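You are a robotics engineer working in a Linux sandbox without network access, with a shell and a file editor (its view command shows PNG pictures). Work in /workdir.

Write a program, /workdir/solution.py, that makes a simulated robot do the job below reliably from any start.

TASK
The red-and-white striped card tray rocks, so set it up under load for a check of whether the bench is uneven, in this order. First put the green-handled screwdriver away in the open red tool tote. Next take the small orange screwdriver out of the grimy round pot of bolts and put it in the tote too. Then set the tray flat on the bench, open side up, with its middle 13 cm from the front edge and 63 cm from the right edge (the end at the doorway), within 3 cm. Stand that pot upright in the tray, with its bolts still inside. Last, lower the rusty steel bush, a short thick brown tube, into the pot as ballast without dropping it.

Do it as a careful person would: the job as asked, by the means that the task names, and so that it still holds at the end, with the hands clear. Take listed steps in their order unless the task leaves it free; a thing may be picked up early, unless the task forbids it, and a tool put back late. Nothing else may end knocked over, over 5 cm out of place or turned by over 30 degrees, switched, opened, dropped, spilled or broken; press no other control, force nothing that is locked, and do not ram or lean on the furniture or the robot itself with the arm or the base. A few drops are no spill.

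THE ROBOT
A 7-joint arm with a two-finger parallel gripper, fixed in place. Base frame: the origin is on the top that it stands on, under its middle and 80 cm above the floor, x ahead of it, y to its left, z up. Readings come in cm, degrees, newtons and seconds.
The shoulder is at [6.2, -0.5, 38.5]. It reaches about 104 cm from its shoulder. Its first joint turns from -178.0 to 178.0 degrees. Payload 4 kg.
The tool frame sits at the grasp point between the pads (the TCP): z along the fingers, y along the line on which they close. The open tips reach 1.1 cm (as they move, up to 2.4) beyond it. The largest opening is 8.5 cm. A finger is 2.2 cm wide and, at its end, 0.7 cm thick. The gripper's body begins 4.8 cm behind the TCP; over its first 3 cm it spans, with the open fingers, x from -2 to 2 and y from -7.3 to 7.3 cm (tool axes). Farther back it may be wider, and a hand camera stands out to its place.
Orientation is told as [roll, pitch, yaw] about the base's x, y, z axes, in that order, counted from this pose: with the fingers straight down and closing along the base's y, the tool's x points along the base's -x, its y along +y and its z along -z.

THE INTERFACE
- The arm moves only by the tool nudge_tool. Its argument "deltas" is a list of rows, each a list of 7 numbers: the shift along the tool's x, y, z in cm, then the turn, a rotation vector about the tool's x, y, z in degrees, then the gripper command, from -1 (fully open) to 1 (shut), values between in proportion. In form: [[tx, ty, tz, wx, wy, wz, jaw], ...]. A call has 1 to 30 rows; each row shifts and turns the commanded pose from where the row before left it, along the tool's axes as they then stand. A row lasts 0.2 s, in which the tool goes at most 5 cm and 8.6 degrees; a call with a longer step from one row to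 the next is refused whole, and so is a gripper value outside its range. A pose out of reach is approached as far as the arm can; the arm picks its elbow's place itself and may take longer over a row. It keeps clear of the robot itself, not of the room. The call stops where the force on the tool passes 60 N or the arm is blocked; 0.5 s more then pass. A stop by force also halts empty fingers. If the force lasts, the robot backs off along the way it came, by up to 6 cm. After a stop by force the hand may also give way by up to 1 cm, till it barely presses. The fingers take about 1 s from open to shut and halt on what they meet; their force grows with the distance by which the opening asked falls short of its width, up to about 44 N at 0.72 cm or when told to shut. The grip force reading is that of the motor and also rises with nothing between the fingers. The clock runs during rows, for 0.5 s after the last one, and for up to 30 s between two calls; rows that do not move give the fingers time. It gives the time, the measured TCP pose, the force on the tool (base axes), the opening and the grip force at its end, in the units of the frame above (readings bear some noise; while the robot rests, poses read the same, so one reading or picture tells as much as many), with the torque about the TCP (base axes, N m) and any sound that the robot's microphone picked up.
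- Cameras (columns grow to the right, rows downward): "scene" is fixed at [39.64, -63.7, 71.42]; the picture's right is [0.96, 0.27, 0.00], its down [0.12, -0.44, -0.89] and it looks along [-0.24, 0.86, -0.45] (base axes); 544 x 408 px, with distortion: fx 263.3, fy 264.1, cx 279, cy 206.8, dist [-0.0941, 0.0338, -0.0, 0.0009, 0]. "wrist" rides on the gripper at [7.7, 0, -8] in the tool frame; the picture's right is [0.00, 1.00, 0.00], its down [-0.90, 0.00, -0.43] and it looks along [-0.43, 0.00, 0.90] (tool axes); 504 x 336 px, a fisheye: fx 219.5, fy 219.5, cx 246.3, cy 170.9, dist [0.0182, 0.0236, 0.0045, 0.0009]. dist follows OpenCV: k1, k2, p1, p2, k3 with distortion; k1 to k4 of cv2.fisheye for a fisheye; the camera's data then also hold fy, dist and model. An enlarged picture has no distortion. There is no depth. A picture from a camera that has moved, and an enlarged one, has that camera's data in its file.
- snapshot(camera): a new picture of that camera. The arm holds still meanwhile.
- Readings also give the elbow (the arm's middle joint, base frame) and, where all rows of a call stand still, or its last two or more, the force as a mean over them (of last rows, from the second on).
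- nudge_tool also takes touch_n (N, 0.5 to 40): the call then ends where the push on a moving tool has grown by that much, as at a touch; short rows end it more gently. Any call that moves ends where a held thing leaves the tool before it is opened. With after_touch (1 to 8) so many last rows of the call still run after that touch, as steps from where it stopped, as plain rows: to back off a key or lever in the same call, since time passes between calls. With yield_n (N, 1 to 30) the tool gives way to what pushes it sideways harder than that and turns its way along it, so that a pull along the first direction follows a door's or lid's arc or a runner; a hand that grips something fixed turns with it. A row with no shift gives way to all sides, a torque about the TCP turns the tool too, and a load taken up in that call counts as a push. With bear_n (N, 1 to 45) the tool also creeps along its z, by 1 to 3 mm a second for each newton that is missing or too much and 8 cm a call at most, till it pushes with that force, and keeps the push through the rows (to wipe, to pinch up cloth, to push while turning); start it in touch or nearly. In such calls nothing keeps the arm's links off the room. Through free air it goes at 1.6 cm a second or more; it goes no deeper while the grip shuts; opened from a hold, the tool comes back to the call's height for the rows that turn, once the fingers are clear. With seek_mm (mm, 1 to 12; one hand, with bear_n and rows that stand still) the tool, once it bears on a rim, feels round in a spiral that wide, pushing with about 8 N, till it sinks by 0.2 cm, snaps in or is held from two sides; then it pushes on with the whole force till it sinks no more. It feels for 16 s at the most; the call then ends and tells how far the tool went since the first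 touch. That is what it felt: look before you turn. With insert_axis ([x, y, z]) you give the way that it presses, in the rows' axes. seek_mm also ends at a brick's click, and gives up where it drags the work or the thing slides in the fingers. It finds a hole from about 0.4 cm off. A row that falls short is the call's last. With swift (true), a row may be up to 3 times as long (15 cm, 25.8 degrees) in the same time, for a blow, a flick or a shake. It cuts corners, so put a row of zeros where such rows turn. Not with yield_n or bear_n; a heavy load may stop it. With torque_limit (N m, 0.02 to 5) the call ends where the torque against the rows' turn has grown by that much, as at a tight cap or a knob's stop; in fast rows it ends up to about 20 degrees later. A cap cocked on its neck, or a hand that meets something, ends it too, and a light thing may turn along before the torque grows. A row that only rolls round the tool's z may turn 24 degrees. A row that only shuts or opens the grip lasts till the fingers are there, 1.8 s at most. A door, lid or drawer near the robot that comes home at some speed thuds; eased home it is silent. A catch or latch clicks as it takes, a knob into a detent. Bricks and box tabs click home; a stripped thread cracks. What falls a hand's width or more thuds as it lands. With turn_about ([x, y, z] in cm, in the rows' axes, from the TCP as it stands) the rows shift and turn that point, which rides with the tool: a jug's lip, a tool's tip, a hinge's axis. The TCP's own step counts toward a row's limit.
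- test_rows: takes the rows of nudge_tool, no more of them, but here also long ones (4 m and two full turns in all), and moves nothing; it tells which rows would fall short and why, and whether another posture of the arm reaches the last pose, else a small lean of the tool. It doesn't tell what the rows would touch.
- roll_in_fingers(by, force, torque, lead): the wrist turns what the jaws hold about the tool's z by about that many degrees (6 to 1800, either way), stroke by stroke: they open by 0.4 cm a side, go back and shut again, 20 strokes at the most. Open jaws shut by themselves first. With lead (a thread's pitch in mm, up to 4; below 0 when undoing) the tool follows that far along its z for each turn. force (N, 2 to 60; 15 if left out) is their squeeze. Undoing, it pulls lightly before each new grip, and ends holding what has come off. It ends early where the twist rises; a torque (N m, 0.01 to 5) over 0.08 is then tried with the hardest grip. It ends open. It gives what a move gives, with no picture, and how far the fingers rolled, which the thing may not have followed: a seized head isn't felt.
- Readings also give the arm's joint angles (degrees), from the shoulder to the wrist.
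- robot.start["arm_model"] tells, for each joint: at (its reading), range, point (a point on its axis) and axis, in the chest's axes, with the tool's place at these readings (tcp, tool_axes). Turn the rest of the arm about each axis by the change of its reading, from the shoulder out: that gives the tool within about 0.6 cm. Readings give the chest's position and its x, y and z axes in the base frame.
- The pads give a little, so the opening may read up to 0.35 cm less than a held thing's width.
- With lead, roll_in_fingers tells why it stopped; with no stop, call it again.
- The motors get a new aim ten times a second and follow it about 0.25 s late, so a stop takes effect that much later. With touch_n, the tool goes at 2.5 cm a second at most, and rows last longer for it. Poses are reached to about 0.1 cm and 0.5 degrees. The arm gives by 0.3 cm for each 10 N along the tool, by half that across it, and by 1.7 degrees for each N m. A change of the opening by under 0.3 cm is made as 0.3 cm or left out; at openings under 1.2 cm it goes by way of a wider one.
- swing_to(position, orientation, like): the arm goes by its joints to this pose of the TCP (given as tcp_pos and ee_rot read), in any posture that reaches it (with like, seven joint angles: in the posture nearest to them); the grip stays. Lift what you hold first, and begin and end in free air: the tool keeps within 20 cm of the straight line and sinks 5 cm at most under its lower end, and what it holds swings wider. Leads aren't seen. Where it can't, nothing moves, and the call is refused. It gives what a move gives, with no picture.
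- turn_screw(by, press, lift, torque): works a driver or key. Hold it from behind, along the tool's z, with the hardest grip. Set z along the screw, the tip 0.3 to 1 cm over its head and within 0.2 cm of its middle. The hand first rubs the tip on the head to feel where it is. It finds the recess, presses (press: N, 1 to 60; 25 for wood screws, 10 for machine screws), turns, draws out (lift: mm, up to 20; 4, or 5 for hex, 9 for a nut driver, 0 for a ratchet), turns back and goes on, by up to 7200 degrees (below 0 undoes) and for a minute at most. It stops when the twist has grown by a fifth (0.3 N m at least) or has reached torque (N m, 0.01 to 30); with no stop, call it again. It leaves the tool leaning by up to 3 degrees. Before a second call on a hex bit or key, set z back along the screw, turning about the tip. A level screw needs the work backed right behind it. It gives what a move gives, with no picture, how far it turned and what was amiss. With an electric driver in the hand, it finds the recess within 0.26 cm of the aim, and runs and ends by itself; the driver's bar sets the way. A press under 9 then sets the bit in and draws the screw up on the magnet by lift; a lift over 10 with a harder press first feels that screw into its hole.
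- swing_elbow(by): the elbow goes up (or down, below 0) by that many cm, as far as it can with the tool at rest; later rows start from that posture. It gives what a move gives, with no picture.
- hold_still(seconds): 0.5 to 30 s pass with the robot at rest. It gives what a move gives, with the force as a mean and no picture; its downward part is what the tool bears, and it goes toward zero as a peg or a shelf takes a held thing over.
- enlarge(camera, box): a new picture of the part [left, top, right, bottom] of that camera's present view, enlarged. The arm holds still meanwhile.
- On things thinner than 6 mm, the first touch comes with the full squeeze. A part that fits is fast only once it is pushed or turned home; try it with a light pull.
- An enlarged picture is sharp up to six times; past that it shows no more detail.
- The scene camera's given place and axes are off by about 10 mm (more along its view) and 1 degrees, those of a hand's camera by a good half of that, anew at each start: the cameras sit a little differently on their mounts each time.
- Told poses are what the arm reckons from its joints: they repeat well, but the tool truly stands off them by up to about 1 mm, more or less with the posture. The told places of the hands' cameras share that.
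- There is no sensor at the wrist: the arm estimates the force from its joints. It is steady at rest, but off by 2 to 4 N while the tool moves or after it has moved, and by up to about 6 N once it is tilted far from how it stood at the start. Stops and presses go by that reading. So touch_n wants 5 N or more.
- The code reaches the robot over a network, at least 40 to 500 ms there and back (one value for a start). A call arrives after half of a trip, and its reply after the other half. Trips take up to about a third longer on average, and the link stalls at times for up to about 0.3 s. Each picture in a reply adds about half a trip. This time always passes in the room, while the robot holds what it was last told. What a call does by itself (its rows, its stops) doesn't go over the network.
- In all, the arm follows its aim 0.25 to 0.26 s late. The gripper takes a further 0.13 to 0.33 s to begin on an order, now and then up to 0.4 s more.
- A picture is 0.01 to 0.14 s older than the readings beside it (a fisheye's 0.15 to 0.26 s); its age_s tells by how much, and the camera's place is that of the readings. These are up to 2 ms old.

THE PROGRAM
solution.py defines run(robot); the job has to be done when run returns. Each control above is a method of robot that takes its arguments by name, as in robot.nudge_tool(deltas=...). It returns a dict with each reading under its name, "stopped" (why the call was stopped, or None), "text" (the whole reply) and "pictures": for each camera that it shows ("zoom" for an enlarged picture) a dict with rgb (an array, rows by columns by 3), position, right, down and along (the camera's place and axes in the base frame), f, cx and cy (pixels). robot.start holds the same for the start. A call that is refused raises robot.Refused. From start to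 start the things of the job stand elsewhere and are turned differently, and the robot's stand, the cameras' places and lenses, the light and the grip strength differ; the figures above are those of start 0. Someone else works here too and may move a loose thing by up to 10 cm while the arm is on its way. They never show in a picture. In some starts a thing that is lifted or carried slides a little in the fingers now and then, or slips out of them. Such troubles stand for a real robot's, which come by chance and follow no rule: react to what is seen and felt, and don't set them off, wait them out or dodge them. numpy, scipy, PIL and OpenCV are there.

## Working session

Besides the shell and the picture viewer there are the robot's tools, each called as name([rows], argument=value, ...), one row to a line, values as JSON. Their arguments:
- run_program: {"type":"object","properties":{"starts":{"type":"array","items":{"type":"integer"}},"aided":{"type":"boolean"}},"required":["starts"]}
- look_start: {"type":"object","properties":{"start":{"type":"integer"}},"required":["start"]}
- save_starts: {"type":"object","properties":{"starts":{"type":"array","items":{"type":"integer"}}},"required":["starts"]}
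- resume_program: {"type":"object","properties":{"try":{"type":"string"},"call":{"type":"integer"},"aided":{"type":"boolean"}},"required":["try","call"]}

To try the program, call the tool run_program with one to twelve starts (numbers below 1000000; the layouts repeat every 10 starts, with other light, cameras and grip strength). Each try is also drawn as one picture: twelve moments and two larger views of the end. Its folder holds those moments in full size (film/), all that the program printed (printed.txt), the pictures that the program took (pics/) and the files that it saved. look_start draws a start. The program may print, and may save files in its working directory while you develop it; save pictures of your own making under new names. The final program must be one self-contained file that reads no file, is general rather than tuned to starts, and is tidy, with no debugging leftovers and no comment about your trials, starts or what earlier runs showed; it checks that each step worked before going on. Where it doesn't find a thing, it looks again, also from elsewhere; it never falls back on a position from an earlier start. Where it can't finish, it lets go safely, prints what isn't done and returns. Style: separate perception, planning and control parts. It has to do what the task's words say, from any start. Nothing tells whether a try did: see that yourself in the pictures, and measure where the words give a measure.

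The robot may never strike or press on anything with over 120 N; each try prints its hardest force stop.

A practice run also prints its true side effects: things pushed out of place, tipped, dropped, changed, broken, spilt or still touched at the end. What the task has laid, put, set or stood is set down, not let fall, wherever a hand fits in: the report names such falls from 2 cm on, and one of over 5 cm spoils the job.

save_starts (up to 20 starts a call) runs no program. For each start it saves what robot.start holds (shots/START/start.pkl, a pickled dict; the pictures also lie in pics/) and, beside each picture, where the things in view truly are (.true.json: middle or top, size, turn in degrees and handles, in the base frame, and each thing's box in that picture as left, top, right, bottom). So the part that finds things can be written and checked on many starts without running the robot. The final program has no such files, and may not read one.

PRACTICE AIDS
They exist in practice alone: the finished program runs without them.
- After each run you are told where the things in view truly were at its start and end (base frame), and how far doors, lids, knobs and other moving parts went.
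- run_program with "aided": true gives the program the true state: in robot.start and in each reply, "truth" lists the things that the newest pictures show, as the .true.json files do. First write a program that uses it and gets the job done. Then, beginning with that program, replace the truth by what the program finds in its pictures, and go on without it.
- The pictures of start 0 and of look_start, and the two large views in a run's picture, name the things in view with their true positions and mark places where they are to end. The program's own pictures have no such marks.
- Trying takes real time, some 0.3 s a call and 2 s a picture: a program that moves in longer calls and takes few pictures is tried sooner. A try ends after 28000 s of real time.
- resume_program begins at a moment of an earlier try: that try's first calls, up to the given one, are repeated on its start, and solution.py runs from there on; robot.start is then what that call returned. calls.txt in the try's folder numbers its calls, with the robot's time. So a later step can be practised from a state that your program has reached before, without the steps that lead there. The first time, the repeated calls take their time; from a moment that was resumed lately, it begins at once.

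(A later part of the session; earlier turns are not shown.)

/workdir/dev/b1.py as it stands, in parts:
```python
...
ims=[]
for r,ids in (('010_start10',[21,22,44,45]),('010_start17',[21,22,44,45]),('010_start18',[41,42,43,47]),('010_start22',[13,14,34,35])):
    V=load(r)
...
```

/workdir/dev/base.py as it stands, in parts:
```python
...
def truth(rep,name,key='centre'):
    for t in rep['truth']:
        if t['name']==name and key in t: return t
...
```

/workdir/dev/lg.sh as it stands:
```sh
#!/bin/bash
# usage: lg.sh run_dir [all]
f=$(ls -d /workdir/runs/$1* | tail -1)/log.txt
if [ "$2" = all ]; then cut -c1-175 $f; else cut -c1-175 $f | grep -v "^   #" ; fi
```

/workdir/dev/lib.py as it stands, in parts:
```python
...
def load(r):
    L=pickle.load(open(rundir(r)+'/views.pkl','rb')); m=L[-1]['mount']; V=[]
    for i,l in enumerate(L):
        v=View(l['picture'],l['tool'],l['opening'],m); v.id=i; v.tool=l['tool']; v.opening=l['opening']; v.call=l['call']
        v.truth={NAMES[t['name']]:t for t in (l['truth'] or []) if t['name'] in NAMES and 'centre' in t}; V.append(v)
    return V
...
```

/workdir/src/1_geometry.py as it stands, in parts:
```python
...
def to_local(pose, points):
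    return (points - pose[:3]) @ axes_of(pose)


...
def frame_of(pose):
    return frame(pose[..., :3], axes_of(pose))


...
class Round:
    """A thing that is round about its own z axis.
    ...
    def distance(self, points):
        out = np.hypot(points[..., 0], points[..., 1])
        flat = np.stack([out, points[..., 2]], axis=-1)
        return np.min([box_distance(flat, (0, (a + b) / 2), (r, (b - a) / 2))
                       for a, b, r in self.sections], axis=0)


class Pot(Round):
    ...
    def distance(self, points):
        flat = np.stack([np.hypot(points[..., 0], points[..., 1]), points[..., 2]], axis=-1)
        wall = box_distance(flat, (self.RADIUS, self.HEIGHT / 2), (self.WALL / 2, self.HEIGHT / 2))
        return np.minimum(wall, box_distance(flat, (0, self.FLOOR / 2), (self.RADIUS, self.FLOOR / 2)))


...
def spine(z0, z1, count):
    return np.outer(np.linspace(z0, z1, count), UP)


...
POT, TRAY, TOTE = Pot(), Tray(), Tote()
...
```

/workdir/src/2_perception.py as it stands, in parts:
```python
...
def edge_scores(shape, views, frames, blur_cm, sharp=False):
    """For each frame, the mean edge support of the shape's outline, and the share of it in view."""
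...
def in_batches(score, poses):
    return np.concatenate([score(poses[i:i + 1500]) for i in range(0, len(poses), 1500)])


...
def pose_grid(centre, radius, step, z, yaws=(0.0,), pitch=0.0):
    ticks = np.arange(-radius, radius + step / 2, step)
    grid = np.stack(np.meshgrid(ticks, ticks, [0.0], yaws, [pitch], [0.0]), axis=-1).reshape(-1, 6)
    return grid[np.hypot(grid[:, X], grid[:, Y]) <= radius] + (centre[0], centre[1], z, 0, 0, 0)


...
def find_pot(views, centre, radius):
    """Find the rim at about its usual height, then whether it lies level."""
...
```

View /workdir/view/a.png

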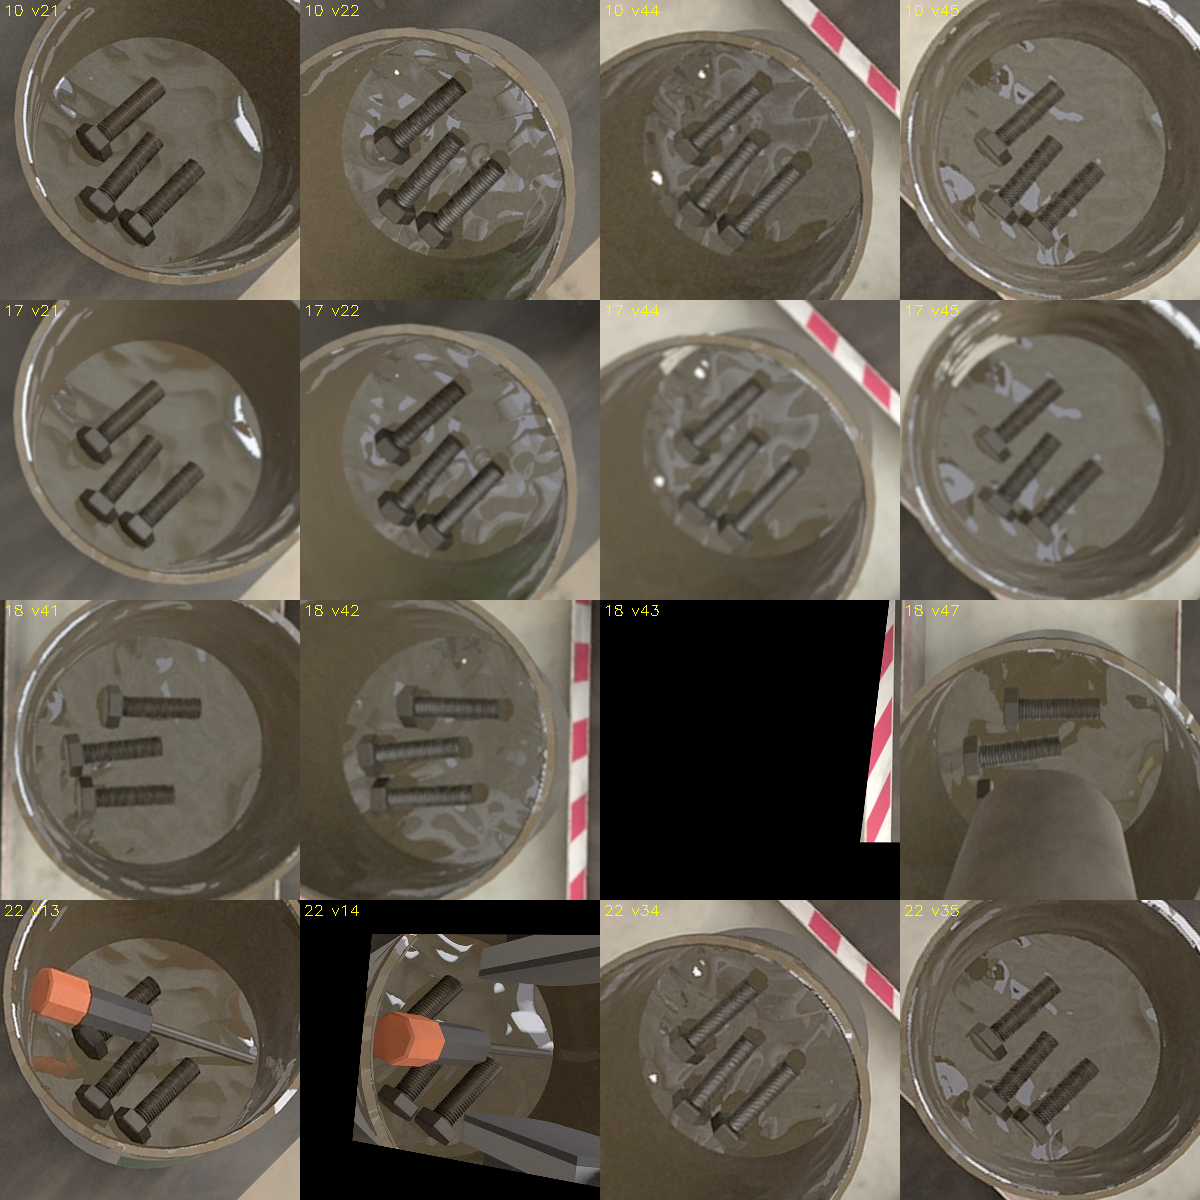

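```bash
cd /workdir; dev/lg.sh 010_start22 all | grep -E "^   #|^[A-Z]" | cut -c1-150 | sed -E 's/F\[[^]]*\] //' | sed -n 1,150p
```

```text
SURVEY ()
   #1 swing 0  t7.1 p[33.83, 49.49, 45.05] r[0.2, 25.2, -124.1] w8.52/0.0 q [18, 1, 83, 3, 55, -7]  
   #4 nudge 16  t12.5 p[45.26, 26.37, 33.85] r[0.9, 26.2, -39.9] w8.52/0.0 q [40, -40, 78, -1, 78, 108]  
   #5 swing 0  t14.0 p[45.26, 26.34, 33.87] r[0.9, 26.2, -39.9] w8.52/0.2 q [36, -22, 78, -12, 79, 118]  
   #8 nudge 18  t19.8 p[29.29, 30.08, 38.89] r[0.1, 6.4, -129.8] w8.52/0.1 q [7, -2, 103, 1, 64, -3]  
   #11 nudge 16  t25.1 p[23.17, 45.07, 34.07] r[3.7, 25.3, 151.4] w8.52/0.1 q [35, 10, 76, 17, 82, -114]  
   #14 nudge 8  t28.9 p[37.46, 60.92, 34.68] r[-8.0, 39.3, 175.7] w8.52/0.0 q [45, 10, 64, 35, 60, -93]  
   #17 nudge 18  t34.9 p[58.97, 40.11, 34.6] r[6.4, 40.0, -86.5] w8.52/0.0 q [62, -79, 75, 41, 51, 37]  
   #18 swing 0  t38.3 p[58.97, 40.12, 34.64] r[6.4, 39.9, -86.5] w8.52/0.1 q [40, -21, 76, -28, 47, 83]  
LOCATE (green screwdriver)
   #21 nudge 16  t55.8 p[22.15, 24.11, 19.79] r[-18.5, 4.6, -64.5] w8.52/0.0 q [30, -17, 119, -4, 48, 71]  
   #24 nudge 16  t61.1 p[19.48, 27.3, 20.39] r[-3.5, 9.4, 19.4] w8.52/0.0 q [30, -36, 120, 17, 46, 119]  
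   #25 swing 0  t63.1 p[19.47, 27.31, 20.4] r[-3.4, 9.5, 19.3] w8.52/0.1 q [25, -3, 120, -3, 44, 142]  
PUT_AWAY (green screwdriver)
TAKE_HOLD (green screwdriver, Grasp([19.08 21.6   3.75] z[-0.54  0.28 -0.8 ] x[ 0.5  -0.65 -0.57] c2.6))
   #28 nudge 30  t74.0 p[22.02, 22.52, 14.81] r[-19.7, -1.4, -124.3] w8.52/0.2 q [32, 19, 134, -50, 37, 71]  
   #29 nudge 18  t78.2 p[23.88, 19.04, 10.83] r[14.8, -34.8, 127.4] w8.52/0.1 q [55, 39, 124, -59, 67, -4]  
   #30 swing 0  t79.9 p[23.88, 19.04, 10.84] r[14.7, -34.9, 127.5] w8.52/0.0 q [49, 17, 124, -49, 52, -16]  
   #31 nudge 2  t81.7 p[23.87, 19.04, 10.84] r[14.7, -34.9, 127.5] w4.44/0.1 q [49, 17, 124, -49, 52, -16]  
   #32 nudge 9 10 t84.2 p[21.41, 20.27, 7.3] r[14.8, -34.9, 127.5] w4.44/0.1 q [54, 12, 126, -56, 46, -11]  
   #35 nudge 10 10 t88.4 p[19.09, 21.58, 3.77] r[14.8, -34.9, 127.5] w4.44/0.2 q [60, 7, 128, -65, 39, -4]  
   #36 nudge 2  t90.1 p[19.01, 21.53, 3.79] r[15.0, -34.5, 127.3] w2.64/43.6 q [60, 7, 128, -65, 38, -5]  
   #37 nudge 3  t91.3 p[19.04, 21.57, 5.01] r[14.9, -34.4, 127.4] w2.64/43.9 q [58, 8, 128, -63, 40, -7]  
CARRY (F([64.65 54.19 15.7 ] z[ 0.36  0.92 -0.18]))
   #38 nudge 3  t92.8 p[19.02, 21.56, 9.19] r[15.0, -34.4, 127.3] w2.6/44.1 q [51, 10, 130, -58, 44, -13]  
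   #40 nudge 1  t94.8 p[19.75, 22.07, 9.2] r[14.6, -34.0, 126.6] w2.6/44.2 q [50, 10, 129, -58, 44, -14]  
   #41 nudge 1  t95.6 p[20.43, 22.54, 9.14] r[13.8, -33.8, 126.1] w2.6/43.6 q [50, 10, 129, -59, 44, -15]  
   #42 nudge 1  t96.5 p[20.37, 22.52, 10.11] r[14.2, -33.5, 125.8] w2.6/44.0 q [48, 11, 129, -57, 45, -17]  
   #44 nudge 3  t98.9 p[23.83, 24.98, 10.07] r[12.9, -32.0, 121.9] w2.6/43.3 q [48, 12, 125, -58, 46, -23]  
   #45 nudge 3  t100.5 p[27.26, 27.4, 10.11] r[10.2, -30.5, 117.9] w2.6/43.5 q [47, 13, 122, -62, 45, -27]  
   #46 nudge 1  t101.3 p[27.22, 27.29, 10.59] r[10.6, -30.0, 118.2] w2.6/44.3 q [47, 14, 122, -60, 46, -29]  
   #48 nudge 3  t103.7 p[29.92, 29.39, 10.74] r[8.9, -29.0, 115.4] w2.6/43.8 q [47, 14, 118, -62, 46, -33]  
   #49 nudge 3  t105.0 p[33.35, 31.76, 10.81] r[6.8, -27.7, 111.1] w2.6/43.9 q [47, 15, 114, -63, 45, -39]  
   #50 nudge 3  t106.2 p[33.32, 31.76, 13.82] r[6.9, -27.7, 111.1] w2.6/43.5 q [43, 17, 114, -60, 47, -44]  
   #52 nudge 4  t108.8 p[37.49, 34.71, 14.21] r[4.2, -26.1, 106.6] w2.6/43.8 q [43, 18, 109, -60, 46, -52]  
   #53 nudge 4  t110.3 p[41.54, 37.55, 14.68] r[1.7, -24.5, 102.1] w2.6/43.6 q [45, 21, 103, -61, 45, -61]  
   #54 nudge 8  t112.6 p[41.45, 37.6, 25.19] r[1.5, -24.5, 102.1] w2.6/43.4 q [34, 27, 99, -49, 55, -75]  
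   #56 nudge 7  t115.8 p[49.12, 42.96, 25.74] r[-3.9, -23.0, 93.2] w2.6/43.7 q [40, 32, 87, -50, 52, -90]  
   #57 swing 0  t117.0 p[49.11, 42.96, 25.75] r[-3.9, -23.0, 93.1] w2.6/44.0 q [39, 26, 87, -46, 50, -92]  
   #58 nudge 7  t119.0 p[56.48, 48.29, 25.83] r[-8.8, -21.3, 85.0] w2.6/43.4 q [48, 32, 71, -43, 51, -110]  
   #59 swing 0  t120.2 p[56.47, 48.27, 25.87] r[-8.8, -21.3, 85.0] w2.6/43.7 q [47, 26, 70, -38, 49, -113]  
   #60 nudge 1  t121.0 p[56.53, 48.35, 26.21] r[-8.9, -21.6, 84.6] w2.6/43.5 q [47, 26, 71, -38, 49, -114]  
   #62 nudge 3  t123.4 p[59.89, 50.73, 26.26] r[-11.2, -21.0, 80.7] w2.6/43.8 q [52, 30, 61, -37, 52, -122]  
   #63 swing 0  t124.6 p[59.91, 50.73, 26.27] r[-11.2, -21.2, 80.7] w2.6/43.9 q [51, 23, 61, -30, 50, -126]  
   #64 nudge 4  t126.1 p[64.03, 53.65, 26.22] r[-14.5, -20.9, 76.1] w2.6/43.4 q [58, 28, 47, -28, 54, -137]  
   #65 swing 0  t127.4 p[63.99, 53.65, 26.21] r[-14.5, -20.9, 76.1] w2.6/43.9 q [57, 18, 47, -18, 52, -142]  
   #69 nudge 18 12 t134.7 p[63.98, 53.65, 17.42] r[-14.4, -20.9, 76.1] w2.6/43.5 q [62, 17, 53, -20, 42, -140]  
   #70 nudge 7 12 t136.7 p[62.23, 53.21, 14.85] r[-13.9, -20.3, 77.9] w2.6/44.3 q [62, 15, 58, -20, 38, -137]  
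   #71 nudge 16 12 t140.6 p[59.26, 53.24, 11.77] r[-21.1, -36.5, 112.4] w2.6/43.9 q [67, -29, 72, -18, 18, -84]  
   #72 nudge 14 12 t144.1 p[60.91, 55.67, 5.54] r[-29.8, -24.0, 120.4] w2.6/43.4 q [72, -18, 67, -15, 11, -84]  
   #73 nudge 15 6 t147.7 p[61.31, 56.18, 3.72] r[-30.7, -21.5, 121.7] w2.4/43.9 q [73, -16, 65, -15, 10, -84]  
LET_GO (1.00)
   #75 nudge 2  t150.3 p[61.34, 56.09, 3.63] r[-30.3, -21.1, 121.6] w3.4/0.0 q [73, -15, 64, -15, 11, -84]  
   #76 nudge 5 15 t152.0 p[60.85, 55.79, 5.59] r[-29.9, -23.8, 120.4] w3.4/0.1 q [71, -18, 67, -16, 11, -84]  
   #77 nudge 14 15 t155.4 p[59.25, 53.16, 11.79] r[-21.1, -36.6, 112.3] w3.4/0.1 q [68, -30, 72, -16, 18, -85]  
   #78 nudge 16 15 t159.4 p[62.2, 53.21, 14.71] r[-13.7, -20.1, 77.6] w3.4/0.1 q [62, 15, 57, -20, 38, -137]  
   #79 nudge 7 15 t161.5 p[63.99, 53.71, 17.49] r[-14.8, -21.1, 76.6] w3.4/0.2 q [62, 17, 53, -20, 41, -139]  
   #80 nudge 18 15 t165.8 p[63.99, 53.55, 26.26] r[-14.3, -21.1, 75.9] w3.4/0.0 q [57, 19, 47, -19, 52, -141]  
   #81 nudge 3 15 t167.0 p[64.0, 53.71, 27.43] r[-14.3, -20.6, 75.9] w3.4/0.1 q [57, 19, 45, -19, 55, -142]  
   #82 nudge 2  t168.9 p[64.01, 53.71, 27.48] r[-14.3, -20.6, 75.9] w8.52/0.1 q [57, 19, 45, -19, 55, -142]  
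   #83 nudge 14  t172.4 p[51.38, 54.29, 24.83] r[-22.4, 10.6, 133.4] w8.52/0.0 q [49, 16, 67, 3, 45, -102]  
   #86 nudge 6  t175.7 p[58.42, 48.07, 25.34] r[-21.6, -10.7, 138.0] w8.52/0.0 q [49, -6, 64, -13, 48, -74]  
LOCATE (orange screwdriver)
   #89 nudge 12  t181.2 p[38.71, 47.57, 20.52] r[19.5, 19.1, 156.8] w8.52/0.0 q [62, 10, 47, 10, 90, -90]  
   #92 nudge 8  t185.2 p[37.37, 34.5, 21.89] r[-19.0, 5.6, 155.2] w8.52/0.0 q [25, -6, 119, 7, 16, -78]  
PUT_AWAY (orange screwdriver)
TAKE_HOLD (orange screwdriver, Grasp([43.21 38.57  5.85] z[-0.01  0.   -1.  ] x[-0.99  0.11  0.01] c0.0))
   #95 nudge 30  t198.1 p[42.17, 37.75, 16.23] r[5.2, -0.1, -44.1] w8.52/0.1 q [51, -45, 94, 47, 50, 52]  
   #96 nudge 8  t200.4 p[43.31, 38.55, 14.85] r[0.3, 0.6, -6.3] w8.52/0.0 q [60, -54, 85, 51, 62, 91]  
   #97 swing 0  t202.6 p[43.29, 38.54, 14.86] r[0.3, 0.6, -6.3] w8.52/0.1 q [49, -18, 86, 17, 49, 115]  
   #98 nudge 2  t204.6 p[43.3, 38.54, 14.86] r[0.2, 0.6, -6.3] w3.32/0.1 q [49, -18, 86, 17, 49, 115]  
   #99 nudge 10 10 t207.3 p[43.24, 38.55, 10.31] r[0.2, 0.7, -5.8] w3.32/0.0 q [53, -17, 86, 19, 44, 114]  
   #102 nudge 9 10 t211.2 p[43.15, 38.58, 5.81] r[-0.2, 0.5, -5.8] w3.32/0.1 q [58, -15, 86, 20, 39, 113]  
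   #103 nudge 2  t212.9 p[43.15, 38.59, 5.83] r[-0.2, 0.5, -5.8] w1.56/44.5 q [58, -15, 86, 20, 39, 113]  
   #104 nudge 3  t214.1 p[43.17, 38.56, 7.02] r[-0.2, 0.5, -5.8] w1.56/44.0 q [56, -16, 86, 20, 40, 113]  
CARRY (F([47.98 61.93 16.42] z[ 0.92  0.34 -0.18]))
   #105 nudge 7  t216.3 p[43.21, 38.56, 16.17] r[-0.2, 0.5, -5.8] w1.56/43.4 q [48, -18, 85, 17, 51, 115]  
   #107 nudge 2  t218.5 p[43.45, 40.15, 15.97] r[1.4, -0.6, -5.0] w1.56/43.5 q [48, -18, 84, 18, 49, 115]  
   #108 nudge 2  t219.7 p[43.9, 42.3, 15.76] r[4.3, -2.6, -3.1] w1.56/44.0 q [48, -19, 84, 19, 45, 115]  
   #109 nudge 7  t221.7 p[43.97, 42.39, 25.91] r[4.1, -2.0, -3.1] w1.56/44.2 q [41, -21, 78, 15, 60, 118]  
   #111 nudge 3  t224.1 p[44.49, 45.43, 25.59] r[7.3, -4.8, -0.7] w1.56/43.7 q [42, -21, 77, 16, 55, 119]  
   #112 nudge 3  t225.3 p[45.31, 49.21, 25.26] r[11.4, -8.0, 0.9] w1.56/43.6 q [44, -21, 76, 18, 50, 118]  
   #113 nudge 1  t226.2 p[45.33, 49.18, 25.78] r[11.4, -8.0, 1.4] w1.56/44.3 q [43, -22, 76, 18, 50, 119]  
   #115 nudge 5  t229.0 p[46.46, 55.29, 24.99] r[18.0, -13.4, 4.6] w1.56/43.6 q [46, -22, 74, 21, 41, 120]  
   #116 nudge 5  t230.8 p[47.69, 61.34, 24.02] r[24.3, -19.0, 7.2] w1.56/43.7 q [50, -22, 71, 24, 31, 120]  
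   #120 nudge 14 12 t237.2 p[47.68, 61.36, 17.54] r[23.9, -18.7, 7.3] w1.56/43.9 q [55, -19, 73, 27, 25, 118]  
   #121 nudge 8 12 t239.4 p[47.46, 59.28, 14.6] r[12.3, -21.5, 10.2] w1.56/43.4 q [57, -9, 71, 28, 31, 114]  
   #122 nudge 18 12 t243.8 p[49.62, 58.35, 12.36] r[-3.7, -37.9, -15.2] w1.56/44.2 q [76, 12, 35, 28, 71, 85]  
   #123 nudge 15 12 t247.4 p[51.27, 58.93, 5.16] r[5.3, -22.2, -28.1] w1.56/43.7 q [80, 5, 33, 20, 63, 83]  
   #124 nudge 16 6 t251.3 p[51.64, 58.97, 3.11] r[6.8, -19.0, -30.2] w1.56/44.1 q [81, 3, 33, 18, 60, 82]  
LET_GO (1.00)
   #126 nudge 2  t253.9 p[51.68, 59.05, 3.13] r[6.9, -18.9, -30.3] w2.6/0.1 q [81, 3, 33, 18, 60, 82]  
   #127 nudge 5 15 t255.6 p[51.19, 58.78, 4.94] r[5.1, -22.4, -28.2] w2.6/0.1 q [80, 5, 33, 20, 63, 82]  
   #128 nudge 16 15 t259.4 p[49.67, 58.42, 12.38] r[-4.0, -37.7, -14.8] w2.6/0.1 q [77, 11, 35, 28, 71, 86]  
   #129 nudge 18 15 t263.7 p[47.38, 59.32, 14.66] r[12.6, -21.6, 9.8] w2.6/0.0 q [57, -9, 71, 28, 31, 114]  
   #130 nudge 8 15 t266.1 p[47.79, 61.25, 17.45] r[24.0, -18.7, 7.4] w2.6/0.1 q [55, -18, 74, 25, 24, 120]  
   #131 nudge 14 15 t269.5 p[47.63, 61.41, 24.16] r[24.0, -18.8, 7.4] w2.6/0.0 q [50, -22, 71, 24, 32, 121]  
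   #132 nudge 7 15 t271.6 p[47.68, 61.38, 27.47] r[24.2, -19.3, 6.9] w2.6/0.1 q [48, -23, 69, 23, 36, 121]  
   #133 nudge 2  t273.6 p[47.67, 61.38, 27.44] r[24.2, -19.2, 6.9] w8.48/0.1 q [48, -23, 69, 23, 36, 121]  
   #134 nudge 12  t276.8 p[49.28, 48.42, 24.67] r[22.2, 10.6, -43.2] w8.48/0.2 q [42, -17, 83, 1, 34, 91]  
   #137 nudge 6  t280.8 p[43.48, 55.95, 25.45] r[17.8, -13.6, -38.5] w8.48/0.1 q [46, 2, 69, 19, 51, 70]  
LOCATE (card tray)
   #140 nudge 14  t286.6 p[28.87, 17.84, 17.62] r[-20.0, 8.8, -55.8] w8.48/0.0 q [34, -8, 115, -4, 51, 97]  
   #143 nudge 6  t290.7 p[25.52, 13.96, 18.34] r[0.0, 13.5, -39.8] w8.48/0.0 q [23, -21, 137, -9, 28, 125]  
LOCATE (pot of bolts)
   #146 nudge 10  t295.6 p[45.54, 30.08, 17.58] r[13.3, 15.2, -55.7] w8.48/0.1 q [38, -16, 108, -16, 24, 109]  
   #149 nudge 8  t299.4 p[51.62, 37.24, 18.29] r[-17.3, 2.3, -73.9] w8.48/0.0 q [62, 4, 46, -11, 87, 74]  
LOCATE (steel bush)
   #152 nudge 6  t306.5 p[38.11, 46.57, 21.63] r[-17.7, 2.7, -74.1] w8.48/0.1 q [54, 1, 58, -12, 82, 61]  
   #155 nudge 10  t311.6 p[27.51, 37.63, 19.36] r[15.9, 24.8, -83.6] w8.48/0.1 q [27, -16, 135, -27, -13, 62]  
SET_TRAY ()
TAKE_HOLD (card tray, Grasp([23.55 24.24  3.17] z[ 0.  0. -1.] x[ 0.71 -0.71  0.  ] c1.2))
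   #158 nudge 28  t319.9 p[23.5, 24.16, 12.15] r[-0.1, -0.3, 135.1] w8.48/0.0 q [34, -14, 134, -148, -15, 50]  
   #159 nudge 2  t321.7 p[23.51, 24.18, 12.14] r[-0.1, -0.3, 135.1] w2.36/0.0 q [34, -14, 134, -148, -15, 50]  
   #160 nudge 9 10 t324.2 p[23.57, 24.24, 7.69] r[0.3, 0.1, 135.1] w2.36/0.1 q [42, -5, 134, -144, -5, 45]  
   #163 nudge 10 10 t328.7 p[23.56, 24.42, 3.05] r[0.3, 0.0, 135.1] w2.36/0.2 q [50, 4, 134, -143, 5, 44]  
   #164 nudge 2  t330.5 p[23.51, 24.39, 3.03] r[-0.1, -0.2, 135.1] w0.28/38.4 q [50, 4, 134, -143, 6, 44]  
   #165 nudge 3  t331.8 p[23.54, 24.38, 4.29] r[-0.2, -0.2, 135.1] w0.28/38.6 q [48, 3, 135, -142, 4, 43]  
CARRY (F([32.47 33.99  0.  ] z[0. 0. 1.]))
   #166 nudge 20  t336.5 p[23.41, 24.63, 33.2] r[0.0, 0.1, 135.1] w0.28/38.9 q [7, -37, 116, -175, -59, 75]  
   #170 nudge 6  t341.3 p[28.79, 31.51, 33.2] r[-0.2, -0.2, 135.1] w0.28/38.3 q [19, -36, 102, -168, -62, 68]  
   #171 swing 0  t342.8 p[28.72, 31.5, 33.23] r[-0.3, -0.2, 135.1] w0.28/38.5 q [16, -18, 103, -175, -62, 75]  
   #172 nudge 7  t344.9 p[34.52, 39.51, 33.14] r[-0.1, -0.1, 135.1] w0.28/39.0 q [31, -32, 84, -163, -70, 67]  
   #173 swing 0  t346.2 p[34.49, 39.47, 33.14] r[-0.1, -0.1, 135.1] w0.28/39.0 q [29, -20, 84, -170, -69, 72]  
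SET_DOWN (F([32.47 33.99  0.  ] z[0. 0. 1.]))
   #177 nudge 3  t350.2 p[34.37, 39.37, 33.4] r[0.2, -4.9, 135.0] w0.28/38.7 q [30, -28, 84, -170, -68, 73]  
   #178 nudge 30 10 t356.9 p[34.26, 39.38, 18.26] r[0.2, -4.9, 135.1] w0.28/38.8 q [45, -38, 96, -152, -48, 59]  
   #179 nudge 29 10 t363.3 p[34.26, 39.4, 3.77] r[0.2, -4.9, 135.1] w0.28/38.3 q [59, -28, 98, -142, -31, 52]  
   #180 nudge 7 6 t365.6 p[34.37, 39.43, 3.2] r[-0.2, -5.3, 135.1] w0.28/38.6 q [60, -27, 99, -142, -30, 53] stopped in row 7: the 
LET_GO ()
   #182 nudge 2  t368.2 p[34.34, 39.41, 3.19] r[-0.2, -5.2, 135.2] w1.8/0.0 q [60, -27, 99, -142, -30, 52]  
   #183 nudge 19 15 t372.6 p[34.94, 38.79, 12.08] r[-0.3, -5.2, 135.1] w1.8/0.2 q [51, -34, 99, -147, -40, 57]  
   #184 nudge 2  t374.7 p[34.94, 38.8, 12.06] r[-0.2, -5.2, 135.2] w8.52/0.0 q [51, -34, 99, -147, -40, 57]  
LOCATE (card tray)
   #185 nudge 6  t376.6 p[32.29, 42.15, 17.58] r[19.9, 8.7, 145.4] w8.52/0.1 q [59, -34, 68, -149, -84, 63]  
   #186 swing 0  t378.6 p[32.28, 42.15, 17.58] r[19.9, 8.7, 145.4] w8.52/0.0 q [54, 2, 69, -175, -78, 81]  
   #189 nudge 6  t381.9 p[25.36, 34.66, 18.04] r[-6.6, 14.8, 158.0] w8.52/0.1 q [30, -4, 121, -142, -29, 52]  
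STAND_POT ()
TAKE_HOLD (pot of bolts, Grasp([50.23 38.27  6.25] z[ 0.  0. -1.] x[ 0. -1.  0.] c0.0))
   #192 nudge 14  t388.5 p[50.17, 38.32, 15.2] r[0.0, 0.3, 90.1] w8.52/0.1 q [55, -26, 73, -154, -58, 32]  
   #193 swing 0  t390.2 p[50.22, 38.4, 15.29] r[-0.1, 0.2, 90.2] w8.52/0.1 q [52, -5, 74, -175, -55, 46]  
   #194 nudge 2  t392.1 p[50.22, 38.35, 15.23] r[0.0, 0.3, 90.2] w2.36/0.0 q [52, -5, 74, -175, -55, 46]  
   #195 nudge 9 10 t394.5 p[50.17, 38.23, 10.68] r[-0.2, -0.1, 90.2] w2.36/0.0 q [58, -19, 75, -159, -51, 35]  
   #198 nudge 9 10 t398.5 p[50.28, 38.3, 6.18] r[0.0, 0.0, 89.7] w2.36/0.1 q [63, -24, 75, -150, -48, 29]  
   #199 nudge 2  t400.4 p[50.21, 38.31, 6.32] r[0.9, 0.0, 89.7] w0.28/38.5 q [63, -25, 74, -151, -50, 30]  
   #200 nudge 3  t401.6 p[50.31, 38.21, 7.44] r[0.0, 0.0, 89.8] w0.28/38.6 q [62, -25, 75, -151, -50, 29]  
CARRY (F([32.38 34.01  0.4 ] z[0. 0. 1.]))
   #201 nudge 2  t402.8 p[50.26, 38.2, 9.56] r[0.1, 0.0, 89.8] w0.28/38.9 q [60, -26, 75, -151, -52, 29]  
   #205 nudge 1  t406.4 p[50.29, 38.26, 10.42] r[0.1, 0.0, 89.8] w0.28/39.0 q [59, -26, 74, -151, -53, 30]  
   #209 nudge 5  t410.8 p[44.24, 36.15, 10.27] r[1.2, 0.5, 89.7] w0.28/38.4 q [54, -25, 88, -152, -46, 25]  
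```

```bash
cd /workdir; cat dev/fake.py; cat dev/t4.py | head -30
```

```text
"""Kinematic dry run of the job with perfect perception."""
import sys,pickle,time,glob,os,json
os.chdir('/workdir')
exec(''.join(open(f).read() for f in sorted(glob.glob('src/[1-5]_*.py'))))
np.set_printoptions(suppress=True,precision=1,linewidth=200)
NAMES={"green screwdriver": GREEN, "small orange screwdriver": ORANGE, "striped card tray": TRAY, "grimy bolt pot": POT, "rusty steel bush": BUSH, "open red tool tote": TOTE}
def layout(n):
    st=pickle.load(open(f'shots/{n}/start.pkl','rb')); T={}
    for f in glob.glob(f'shots/{n}/**/*.true.json',recursive=True):
        d=json.load(open(f)); d=d if isinstance(d,list) else d.get('things',d)
        for t in d: T.setdefault(t['name'],t)
    yaw=T['grimy bolt pot']['yaw']; P={}
    for name,sh in NAMES.items():
        c=np.array(T[name]['centre'],float); y=T[name]['yaw']
        if sh is GREEN: p=np.r_[c,y,86,0]; p[:3]=to_base(p,-5.45*UP)
        elif sh is ORANGE: p=np.r_[c,yaw-51,122.5,0]; p[:3]=to_base(p,-2.6*UP)
        elif sh is BUSH: p=np.r_[c,0,0,0]
        else: p=np.r_[c[:2],0,(yaw+wrap(y-yaw,180) if sh is TOTE else y if sh is TRAY else 0),0,0]
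        P[sh]=p
    corner=turn(UP,yaw)@(105 if n%10==8 else 110,-12,0)
    return st,P,Bench(corner,yaw)
class Robot:
    class Refused(Exception): pass
    def __init__(s,st,P,verbose=False):
        s.start=st; s.P=P; s.K=Kinematics(st); s.w=8.5; s.held=None; s.n=0; s.pics=0; s.worst={}; s.verbose=verbose
        s.T=frame(60*heading(azimuth_of(P[TOTE]))+40*UP,fingers_down(azimuth_of(P[TOTE]))); s.start=dict(st,**s.reply()); s.hook=lambda:None
    def reply(s,stopped=None):
        return dict(tcp_pos=s.T[:3,3].copy(),ee_rot=Rotation.from_matrix(s.T[:3,:3]@Arm.LEVEL).as_euler('xyz',degrees=True),gripper_width=s.w,stopped=stopped,**{'joint angles':s.K.joints(s.T)[0]})
    def note(s,k,v):
        if v<s.worst.get(k,(99,))[0]: s.worst[k]=(round(float(v),2),s.n)
    def nudge_tool(s,deltas,touch_n=None):
        s.n+=1; h=s.job.hand
        for d in deltas:
            assert np.linalg.norm(d[:3])<=5 and np.linalg.norm(d[3:6])<=8.6
            s.T=s.T@frame(np.array(d[:3]),Rotation.from_rotvec(d[3:6],degrees=True).as_matrix())
            w=(1-d[6])/2*8.5
            if w<0.01:
                if s.held is None and s.w>0.01:
                    sh=min((k for k in s.P if k is not TOTE),key=lambda k:abs(k.distance(to_local(s.P[k],carried(s.T,np.array([[0,0,1.0]]))))[0]+(0.5*k.radius if k in(GREEN,ORANGE,BUSH) else 0)))
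                    if sh.distance(to_local(s.P[sh],carried(s.T,np.array([[0,0,1.0]]))))[0]<0.6:
                        s.held=sh; s.ih=np.linalg.inv(s.T)@frame_of(s.P[sh]); s.w=h.grasp.width
                        s.riders={k:np.linalg.inv(s.T)@frame_of(s.P[k]) for k in (POT,BUSH) if sh in (TRAY,POT) and k is not sh and sh.holds(s.P[sh],s.P[k])}
                    else: s.w=0
            else: s.held=None; s.w=w
            if s.held:
                s.P[s.held]=pose_of(s.T@s.ih)
                for k,f in s.riders.items(): s.P[k]=pose_of(s.T@f)
                low=carried(s.T@s.ih,s.held.surface())[:,2].min()
                floor={POT:0.4*Tray.holds(s.P[TRAY],s.P[POT]),BUSH:1.9*Pot.holds(s.P[POT],s.P[BUSH])}.get(s.held,0.0)
                if touch_n and low<floor-0.01 and (s.T[:3,:3]@d[:3])[2]<-0.05: return s.reply('touch')
            s.note('comfort',s.K.comfort(s.T)); s.note('q7',175-abs(s.K.joints(s.T)[0][6]))
            pts=carried(s.T,Hand.points(round(s.w,1))); s.note('bench',pts[:,2].min())
            for k,p in list(s.P.items())+[(STAND,np.zeros(6)),(TALL_CLUTTER,s.job.world.poses[TALL_CLUTTER] if s.job.world.bench else np.r_[999,999,0,0,0,0])]:
                if k is not s.held and not (s.w<0.01): s.note('hand-'+getattr(k,'name','fixed')[:5],k.distance(to_local(p,pts)).min())
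        s.hook()
        return s.reply()
    def hold_still(s,seconds): s.n+=1; return s.reply()
    def swing_elbow(s,by): return s.reply()
class Dummy:
    def hide_behind(s,p): pass
def play(n,setup=None,verbose=False):
    st,P,bench=layout(n); R=Robot(st,P,verbose); job=R.job=Job(R); g=globals()
    def shoot(self,points): R.pics+=1; d=Dummy(); d.c=np.mean(points,axis=0); d.r=np.linalg.norm(points-d.c,axis=1).max(); return d
    Camera.shoot=shoot
    S=lambda sh:Sighting(frame_of(P[sh]),.9,.9,1)
    g['find']=lambda sh,views,c,r: S(sh) if np.linalg.norm(P[sh][:2]-c[:2])<r and np.linalg.norm(P[sh][:2]-views[0].c[:2])<views[0].r+2 else None
    g['find_bush_in_pot']=lambda v,p: None
    g['find_again']=lambda sh,v,p,r: S(sh) if np.linalg.norm(P[sh][:2]-p[:2])<r else Sighting(frame_of(p),0,0,1)
    g['find_in_hand']=lambda sh,*a: S(sh)
    g['assess']=lambda sh,v,at: Sighting(at,.9*(np.linalg.norm(at[:3,3]-P[sh][:3])<0.5),.9,1)
    def survey(self): self.world.set_bench(bench); self.world.poses.update({k:v.copy() for k,v in P.items()})
    Scout.survey=survey
    if setup: setup(R,P,bench)
    t=time.time(); left=job.do()
    print(n,'LEFT' if left else 'ok',left or '',f'calls {R.n} pics {R.pics} {time.time()-t:.0f}s',{k:v for k,v in R.worst.items() if v[0]<(5 if k in('comfort','q7') else 0.3)},flush=True)
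    return R
if __name__=='__main__':
    for n in map(int,sys.argv[1:]): play(n)
exec(open('/workdir/dev/lib.py').read().split("if __name__")[0])
V=load('008')
def rep(n,shape,s,v,t0):
    t=v.truth.get(shape)
    print(n,show(s), None if s is None or t is None else ('ERR',centre(shape,s.pose)-t['centre'],'tilt',round(tilt_of(s.pose),1),t['tilt']), '%.1fs'%(time.time()-t0))
for ids in ([2,3,4],[15,16],[23,24],[28,29],[30,31],[36,37],[38,39],[44,45]):
    vs=[V[i] for i in ids]; c=np.array(vs[-1].truth[POT]['centre']) if POT in vs[-1].truth else None
    if c is None: continue
    t0=time.time(); p=find_pot(vs,c,13); rep(f'{ids} pot',POT,p,vs[-1],t0)
    t0=time.time(); b=find_standing_bush(vs,c,16); rep(f'   standing',BUSH,b,vs[-1],t0)

    import builtins
    cv=convincing
    t0=time.time(); b=find_bush_in_pot(vs,p.pose); rep(f'   in pot',BUSH,b,vs[-1],t0); convincing=cv
    t0=time.time(); b=find_tray(vs,c,16); rep(f'   tray',TRAY,b,vs[-1],t0)
```

```bash
cd /workdir; cat > dev/b2.py <<'E'
exec(open('/workdir/dev/lib.py').read().split("if __name__")[0])
BOLT = Round("bolt", [(-1.95, -1.25, 0.8), (-1.25, 1.95, 0.4)],
             [(-1.95, 0.8, -1, True), (-1.25, 0.8, 1, True), (1.95, 0.4, 1, True)], [("dark", spine(-1.6, 1.6, 4))], 0.25)
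def find_bolts(views,pot):
    poses = pose_grid(pot, 3.4, 0.2, pot[Z] + Pot.FLOOR + 0.7, np.arange(0.0, 360.0, 8.0), 90.0)
    scores = in_batches(lambda f: edge_scores(BOLT, views, f, 0.1)[0], frame_of(poses))
    out=[]
    for k in range(6):
        i=np.argmax(scores); out.append((poses[i],scores[i]))
        scores[BOLT.distance(to_local(poses[i],poses[:,:3]))<0.8]=-1
    return out
ims=[]
for r,ids in (('010_start10',[21,22]),('010_start10',[44,45]),('010_start17',[21,22]),('010_start17',[44,45]),('010_start18',[41,42]),('010_start22',[34,35]),('010_start22',[20,21]),('008',[23,24])):
    V=load(r); vs=[V[i] for i in ids]; v=vs[0]
    if POT not in v.truth: continue
    c=np.array(v.truth[POT]['centre']); p=find_pot(vs,c,3).pose
    t=time.time(); B=find_bolts(vs,p); print(r,ids,f'{time.time()-t:.1f}s',p)
    for b,s in B: print('   ',(b[:2]-p[:2]),b[3],round(float(s),2))
E
python3 dev/b2.py
```

```text
010_start10 [21, 22] 1.2s [45.34 38.26  0.2   0.    0.    0.  ]
    [-1.2  1.2] 40.0 0.54
    [-1. -1.] 48.0 0.53
    [ 0.6 -2. ] 48.0 0.41
    [-2.4  2.4] 128.0 0.21
    [ 2.8 -1.8] 136.0 0.2
    [-3.2 -0.8] 152.0 0.19
010_start10 [44, 45] 1.0s [31.98 33.49  0.58  0.    0.    0.  ]
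    [-1.2  1.2] 40.0 0.49
    [-1. -1.] 48.0 0.45
    [ 0.6 -2. ] 48.0 0.38
    [1.6 2.6] 224.0 0.2
    [2.6 0. ] 224.0 0.19
    [-2.4  2.4] 128.0 0.18
010_start17 [21, 22] 1.0s [45.34 38.18  0.14  0.    0.    0.  ]
    [-1.2  1.2] 40.0 0.49
    [-1. -1.] 48.0 0.48
    [ 0.6 -2. ] 48.0 0.4
    [-1.4  2.8] 144.0 0.23
    [1.2 0.8] 312.0 0.22
    [-2.8  1.8] 136.0 0.2
010_start17 [44, 45] 1.1s [32.37 33.28  0.57  0.    0.    0.  ]
    [-1.2  1.2] 40.0 0.54
    [-0.6 -0.4] 232.0 0.45
    [ 0.4 -2. ] 48.0 0.35
    [2.8 0. ] 216.0 0.19
    [1.6 2.6] 224.0 0.18
    [-2.   2.4] 264.0 0.17
010_start18 [41, 42] 1.0s [42.65  1.62  0.57  0.    0.    0.  ]
    [0.  1.6] 0.0 0.48
    [-1.6  0. ] 8.0 0.42
    [-1.  -1.8] 0.0 0.4
    [ 0.8 -3.2] 104.0 0.23
    [0.6 3.2] 104.0 0.23
    [ 1.2 -0.2] 272.0 0.22
010_start22 [34, 35] 1.2s [32.14 33.53  0.58  0.    0.    0.  ]
    [-1.2  1.2] 40.0 0.57
    [ 0.4 -2. ] 48.0 0.43
    [-1.2 -1.2] 48.0 0.43
    [-2.4  2.4] 128.0 0.18
    [2.6 0. ] 224.0 0.18
    [1.  0.8] 320.0 0.17
010_start22 [20, 21] 1.0s [45.26 38.3   0.11  0.    0.    0.  ]
    [-1.2  1.2] 40.0 0.52
    [-1. -1.] 48.0 0.5
    [ 0.6 -2. ] 48.0 0.43
    [ 2.8 -1.8] 144.0 0.27
    [1.2 0.8] 320.0 0.23
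    [3.  1.4] 304.0 0.21
008 [23, 24] 1.0s [58.7  -4.9  -0.37  0.    0.    0.  ]
    [-0.4 -1.8] 192.0 0.37
    [0.6 1.6] 0.0 0.36
    [-0.8 -0.2] 184.0 0.33
    [1.  2.8] 344.0 0.32
    [ 0. -3.] 304.0 0.26
    [-2.2  2.2] 216.0 0.16
```

```bash
cd /workdir; ls -t dev | head -30; cat dev/ed.py; cat $(ls -t dev/res*.py 2>/dev/null | head -1) | head -60; grep -n "" runs/010_start22/calls.txt | sed -n '222,236p' | cut -c1-150
```

```text
b2.py
b1.py
bolts.py
tail.py
t6.py
fake.py
t5.py
lg.sh
t4.py
ed.py
old
lib.py
build.sh
t3.py
t2.py
t1.py
m3.py
geo4.py
geo3.py
geo2.py
geo.py
m2.py
cal.py
base.py
m1.py
mont.py
G,P,L,C,J='/workdir/src/1_geometry.py','/workdir/src/2_perception.py','/workdir/src/3_planning.py','/workdir/src/4_control.py','/workdir/src/5_job.py'
def sub(path, old, new):
    s=open(path).read(); assert s.count(old)==1, (path, s.count(old), old); open(path,'w').write(s.replace(old,new))
def between(path, a, b, new):
    s=open(path).read(); assert s.count(a)==1,(path,s.count(a),a); i=s.index(a); j=s.index(b,i+1) if b else len(s); open(path,'w').write(s[:i]+new+s[j:])
222:222 428.9 s hold_still
223:223 430.3 s nudge_tool
224:224 434.8 s nudge_tool
225:225 436.9 s nudge_tool
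226:226 440.0 s nudge_tool
227:227 441.7 s swing_elbow
228:228 442.8 s hold_still
229:229 443.0 s enlarge
230:230 445.0 s nudge_tool
231:231 446.1 s hold_still
232:232 446.3 s enlarge
233:233 450.4 s nudge_tool
234:234 452.2 s swing_elbow
235:235 453.7 s nudge_tool
236:236 456.4 s nudge_tool
```

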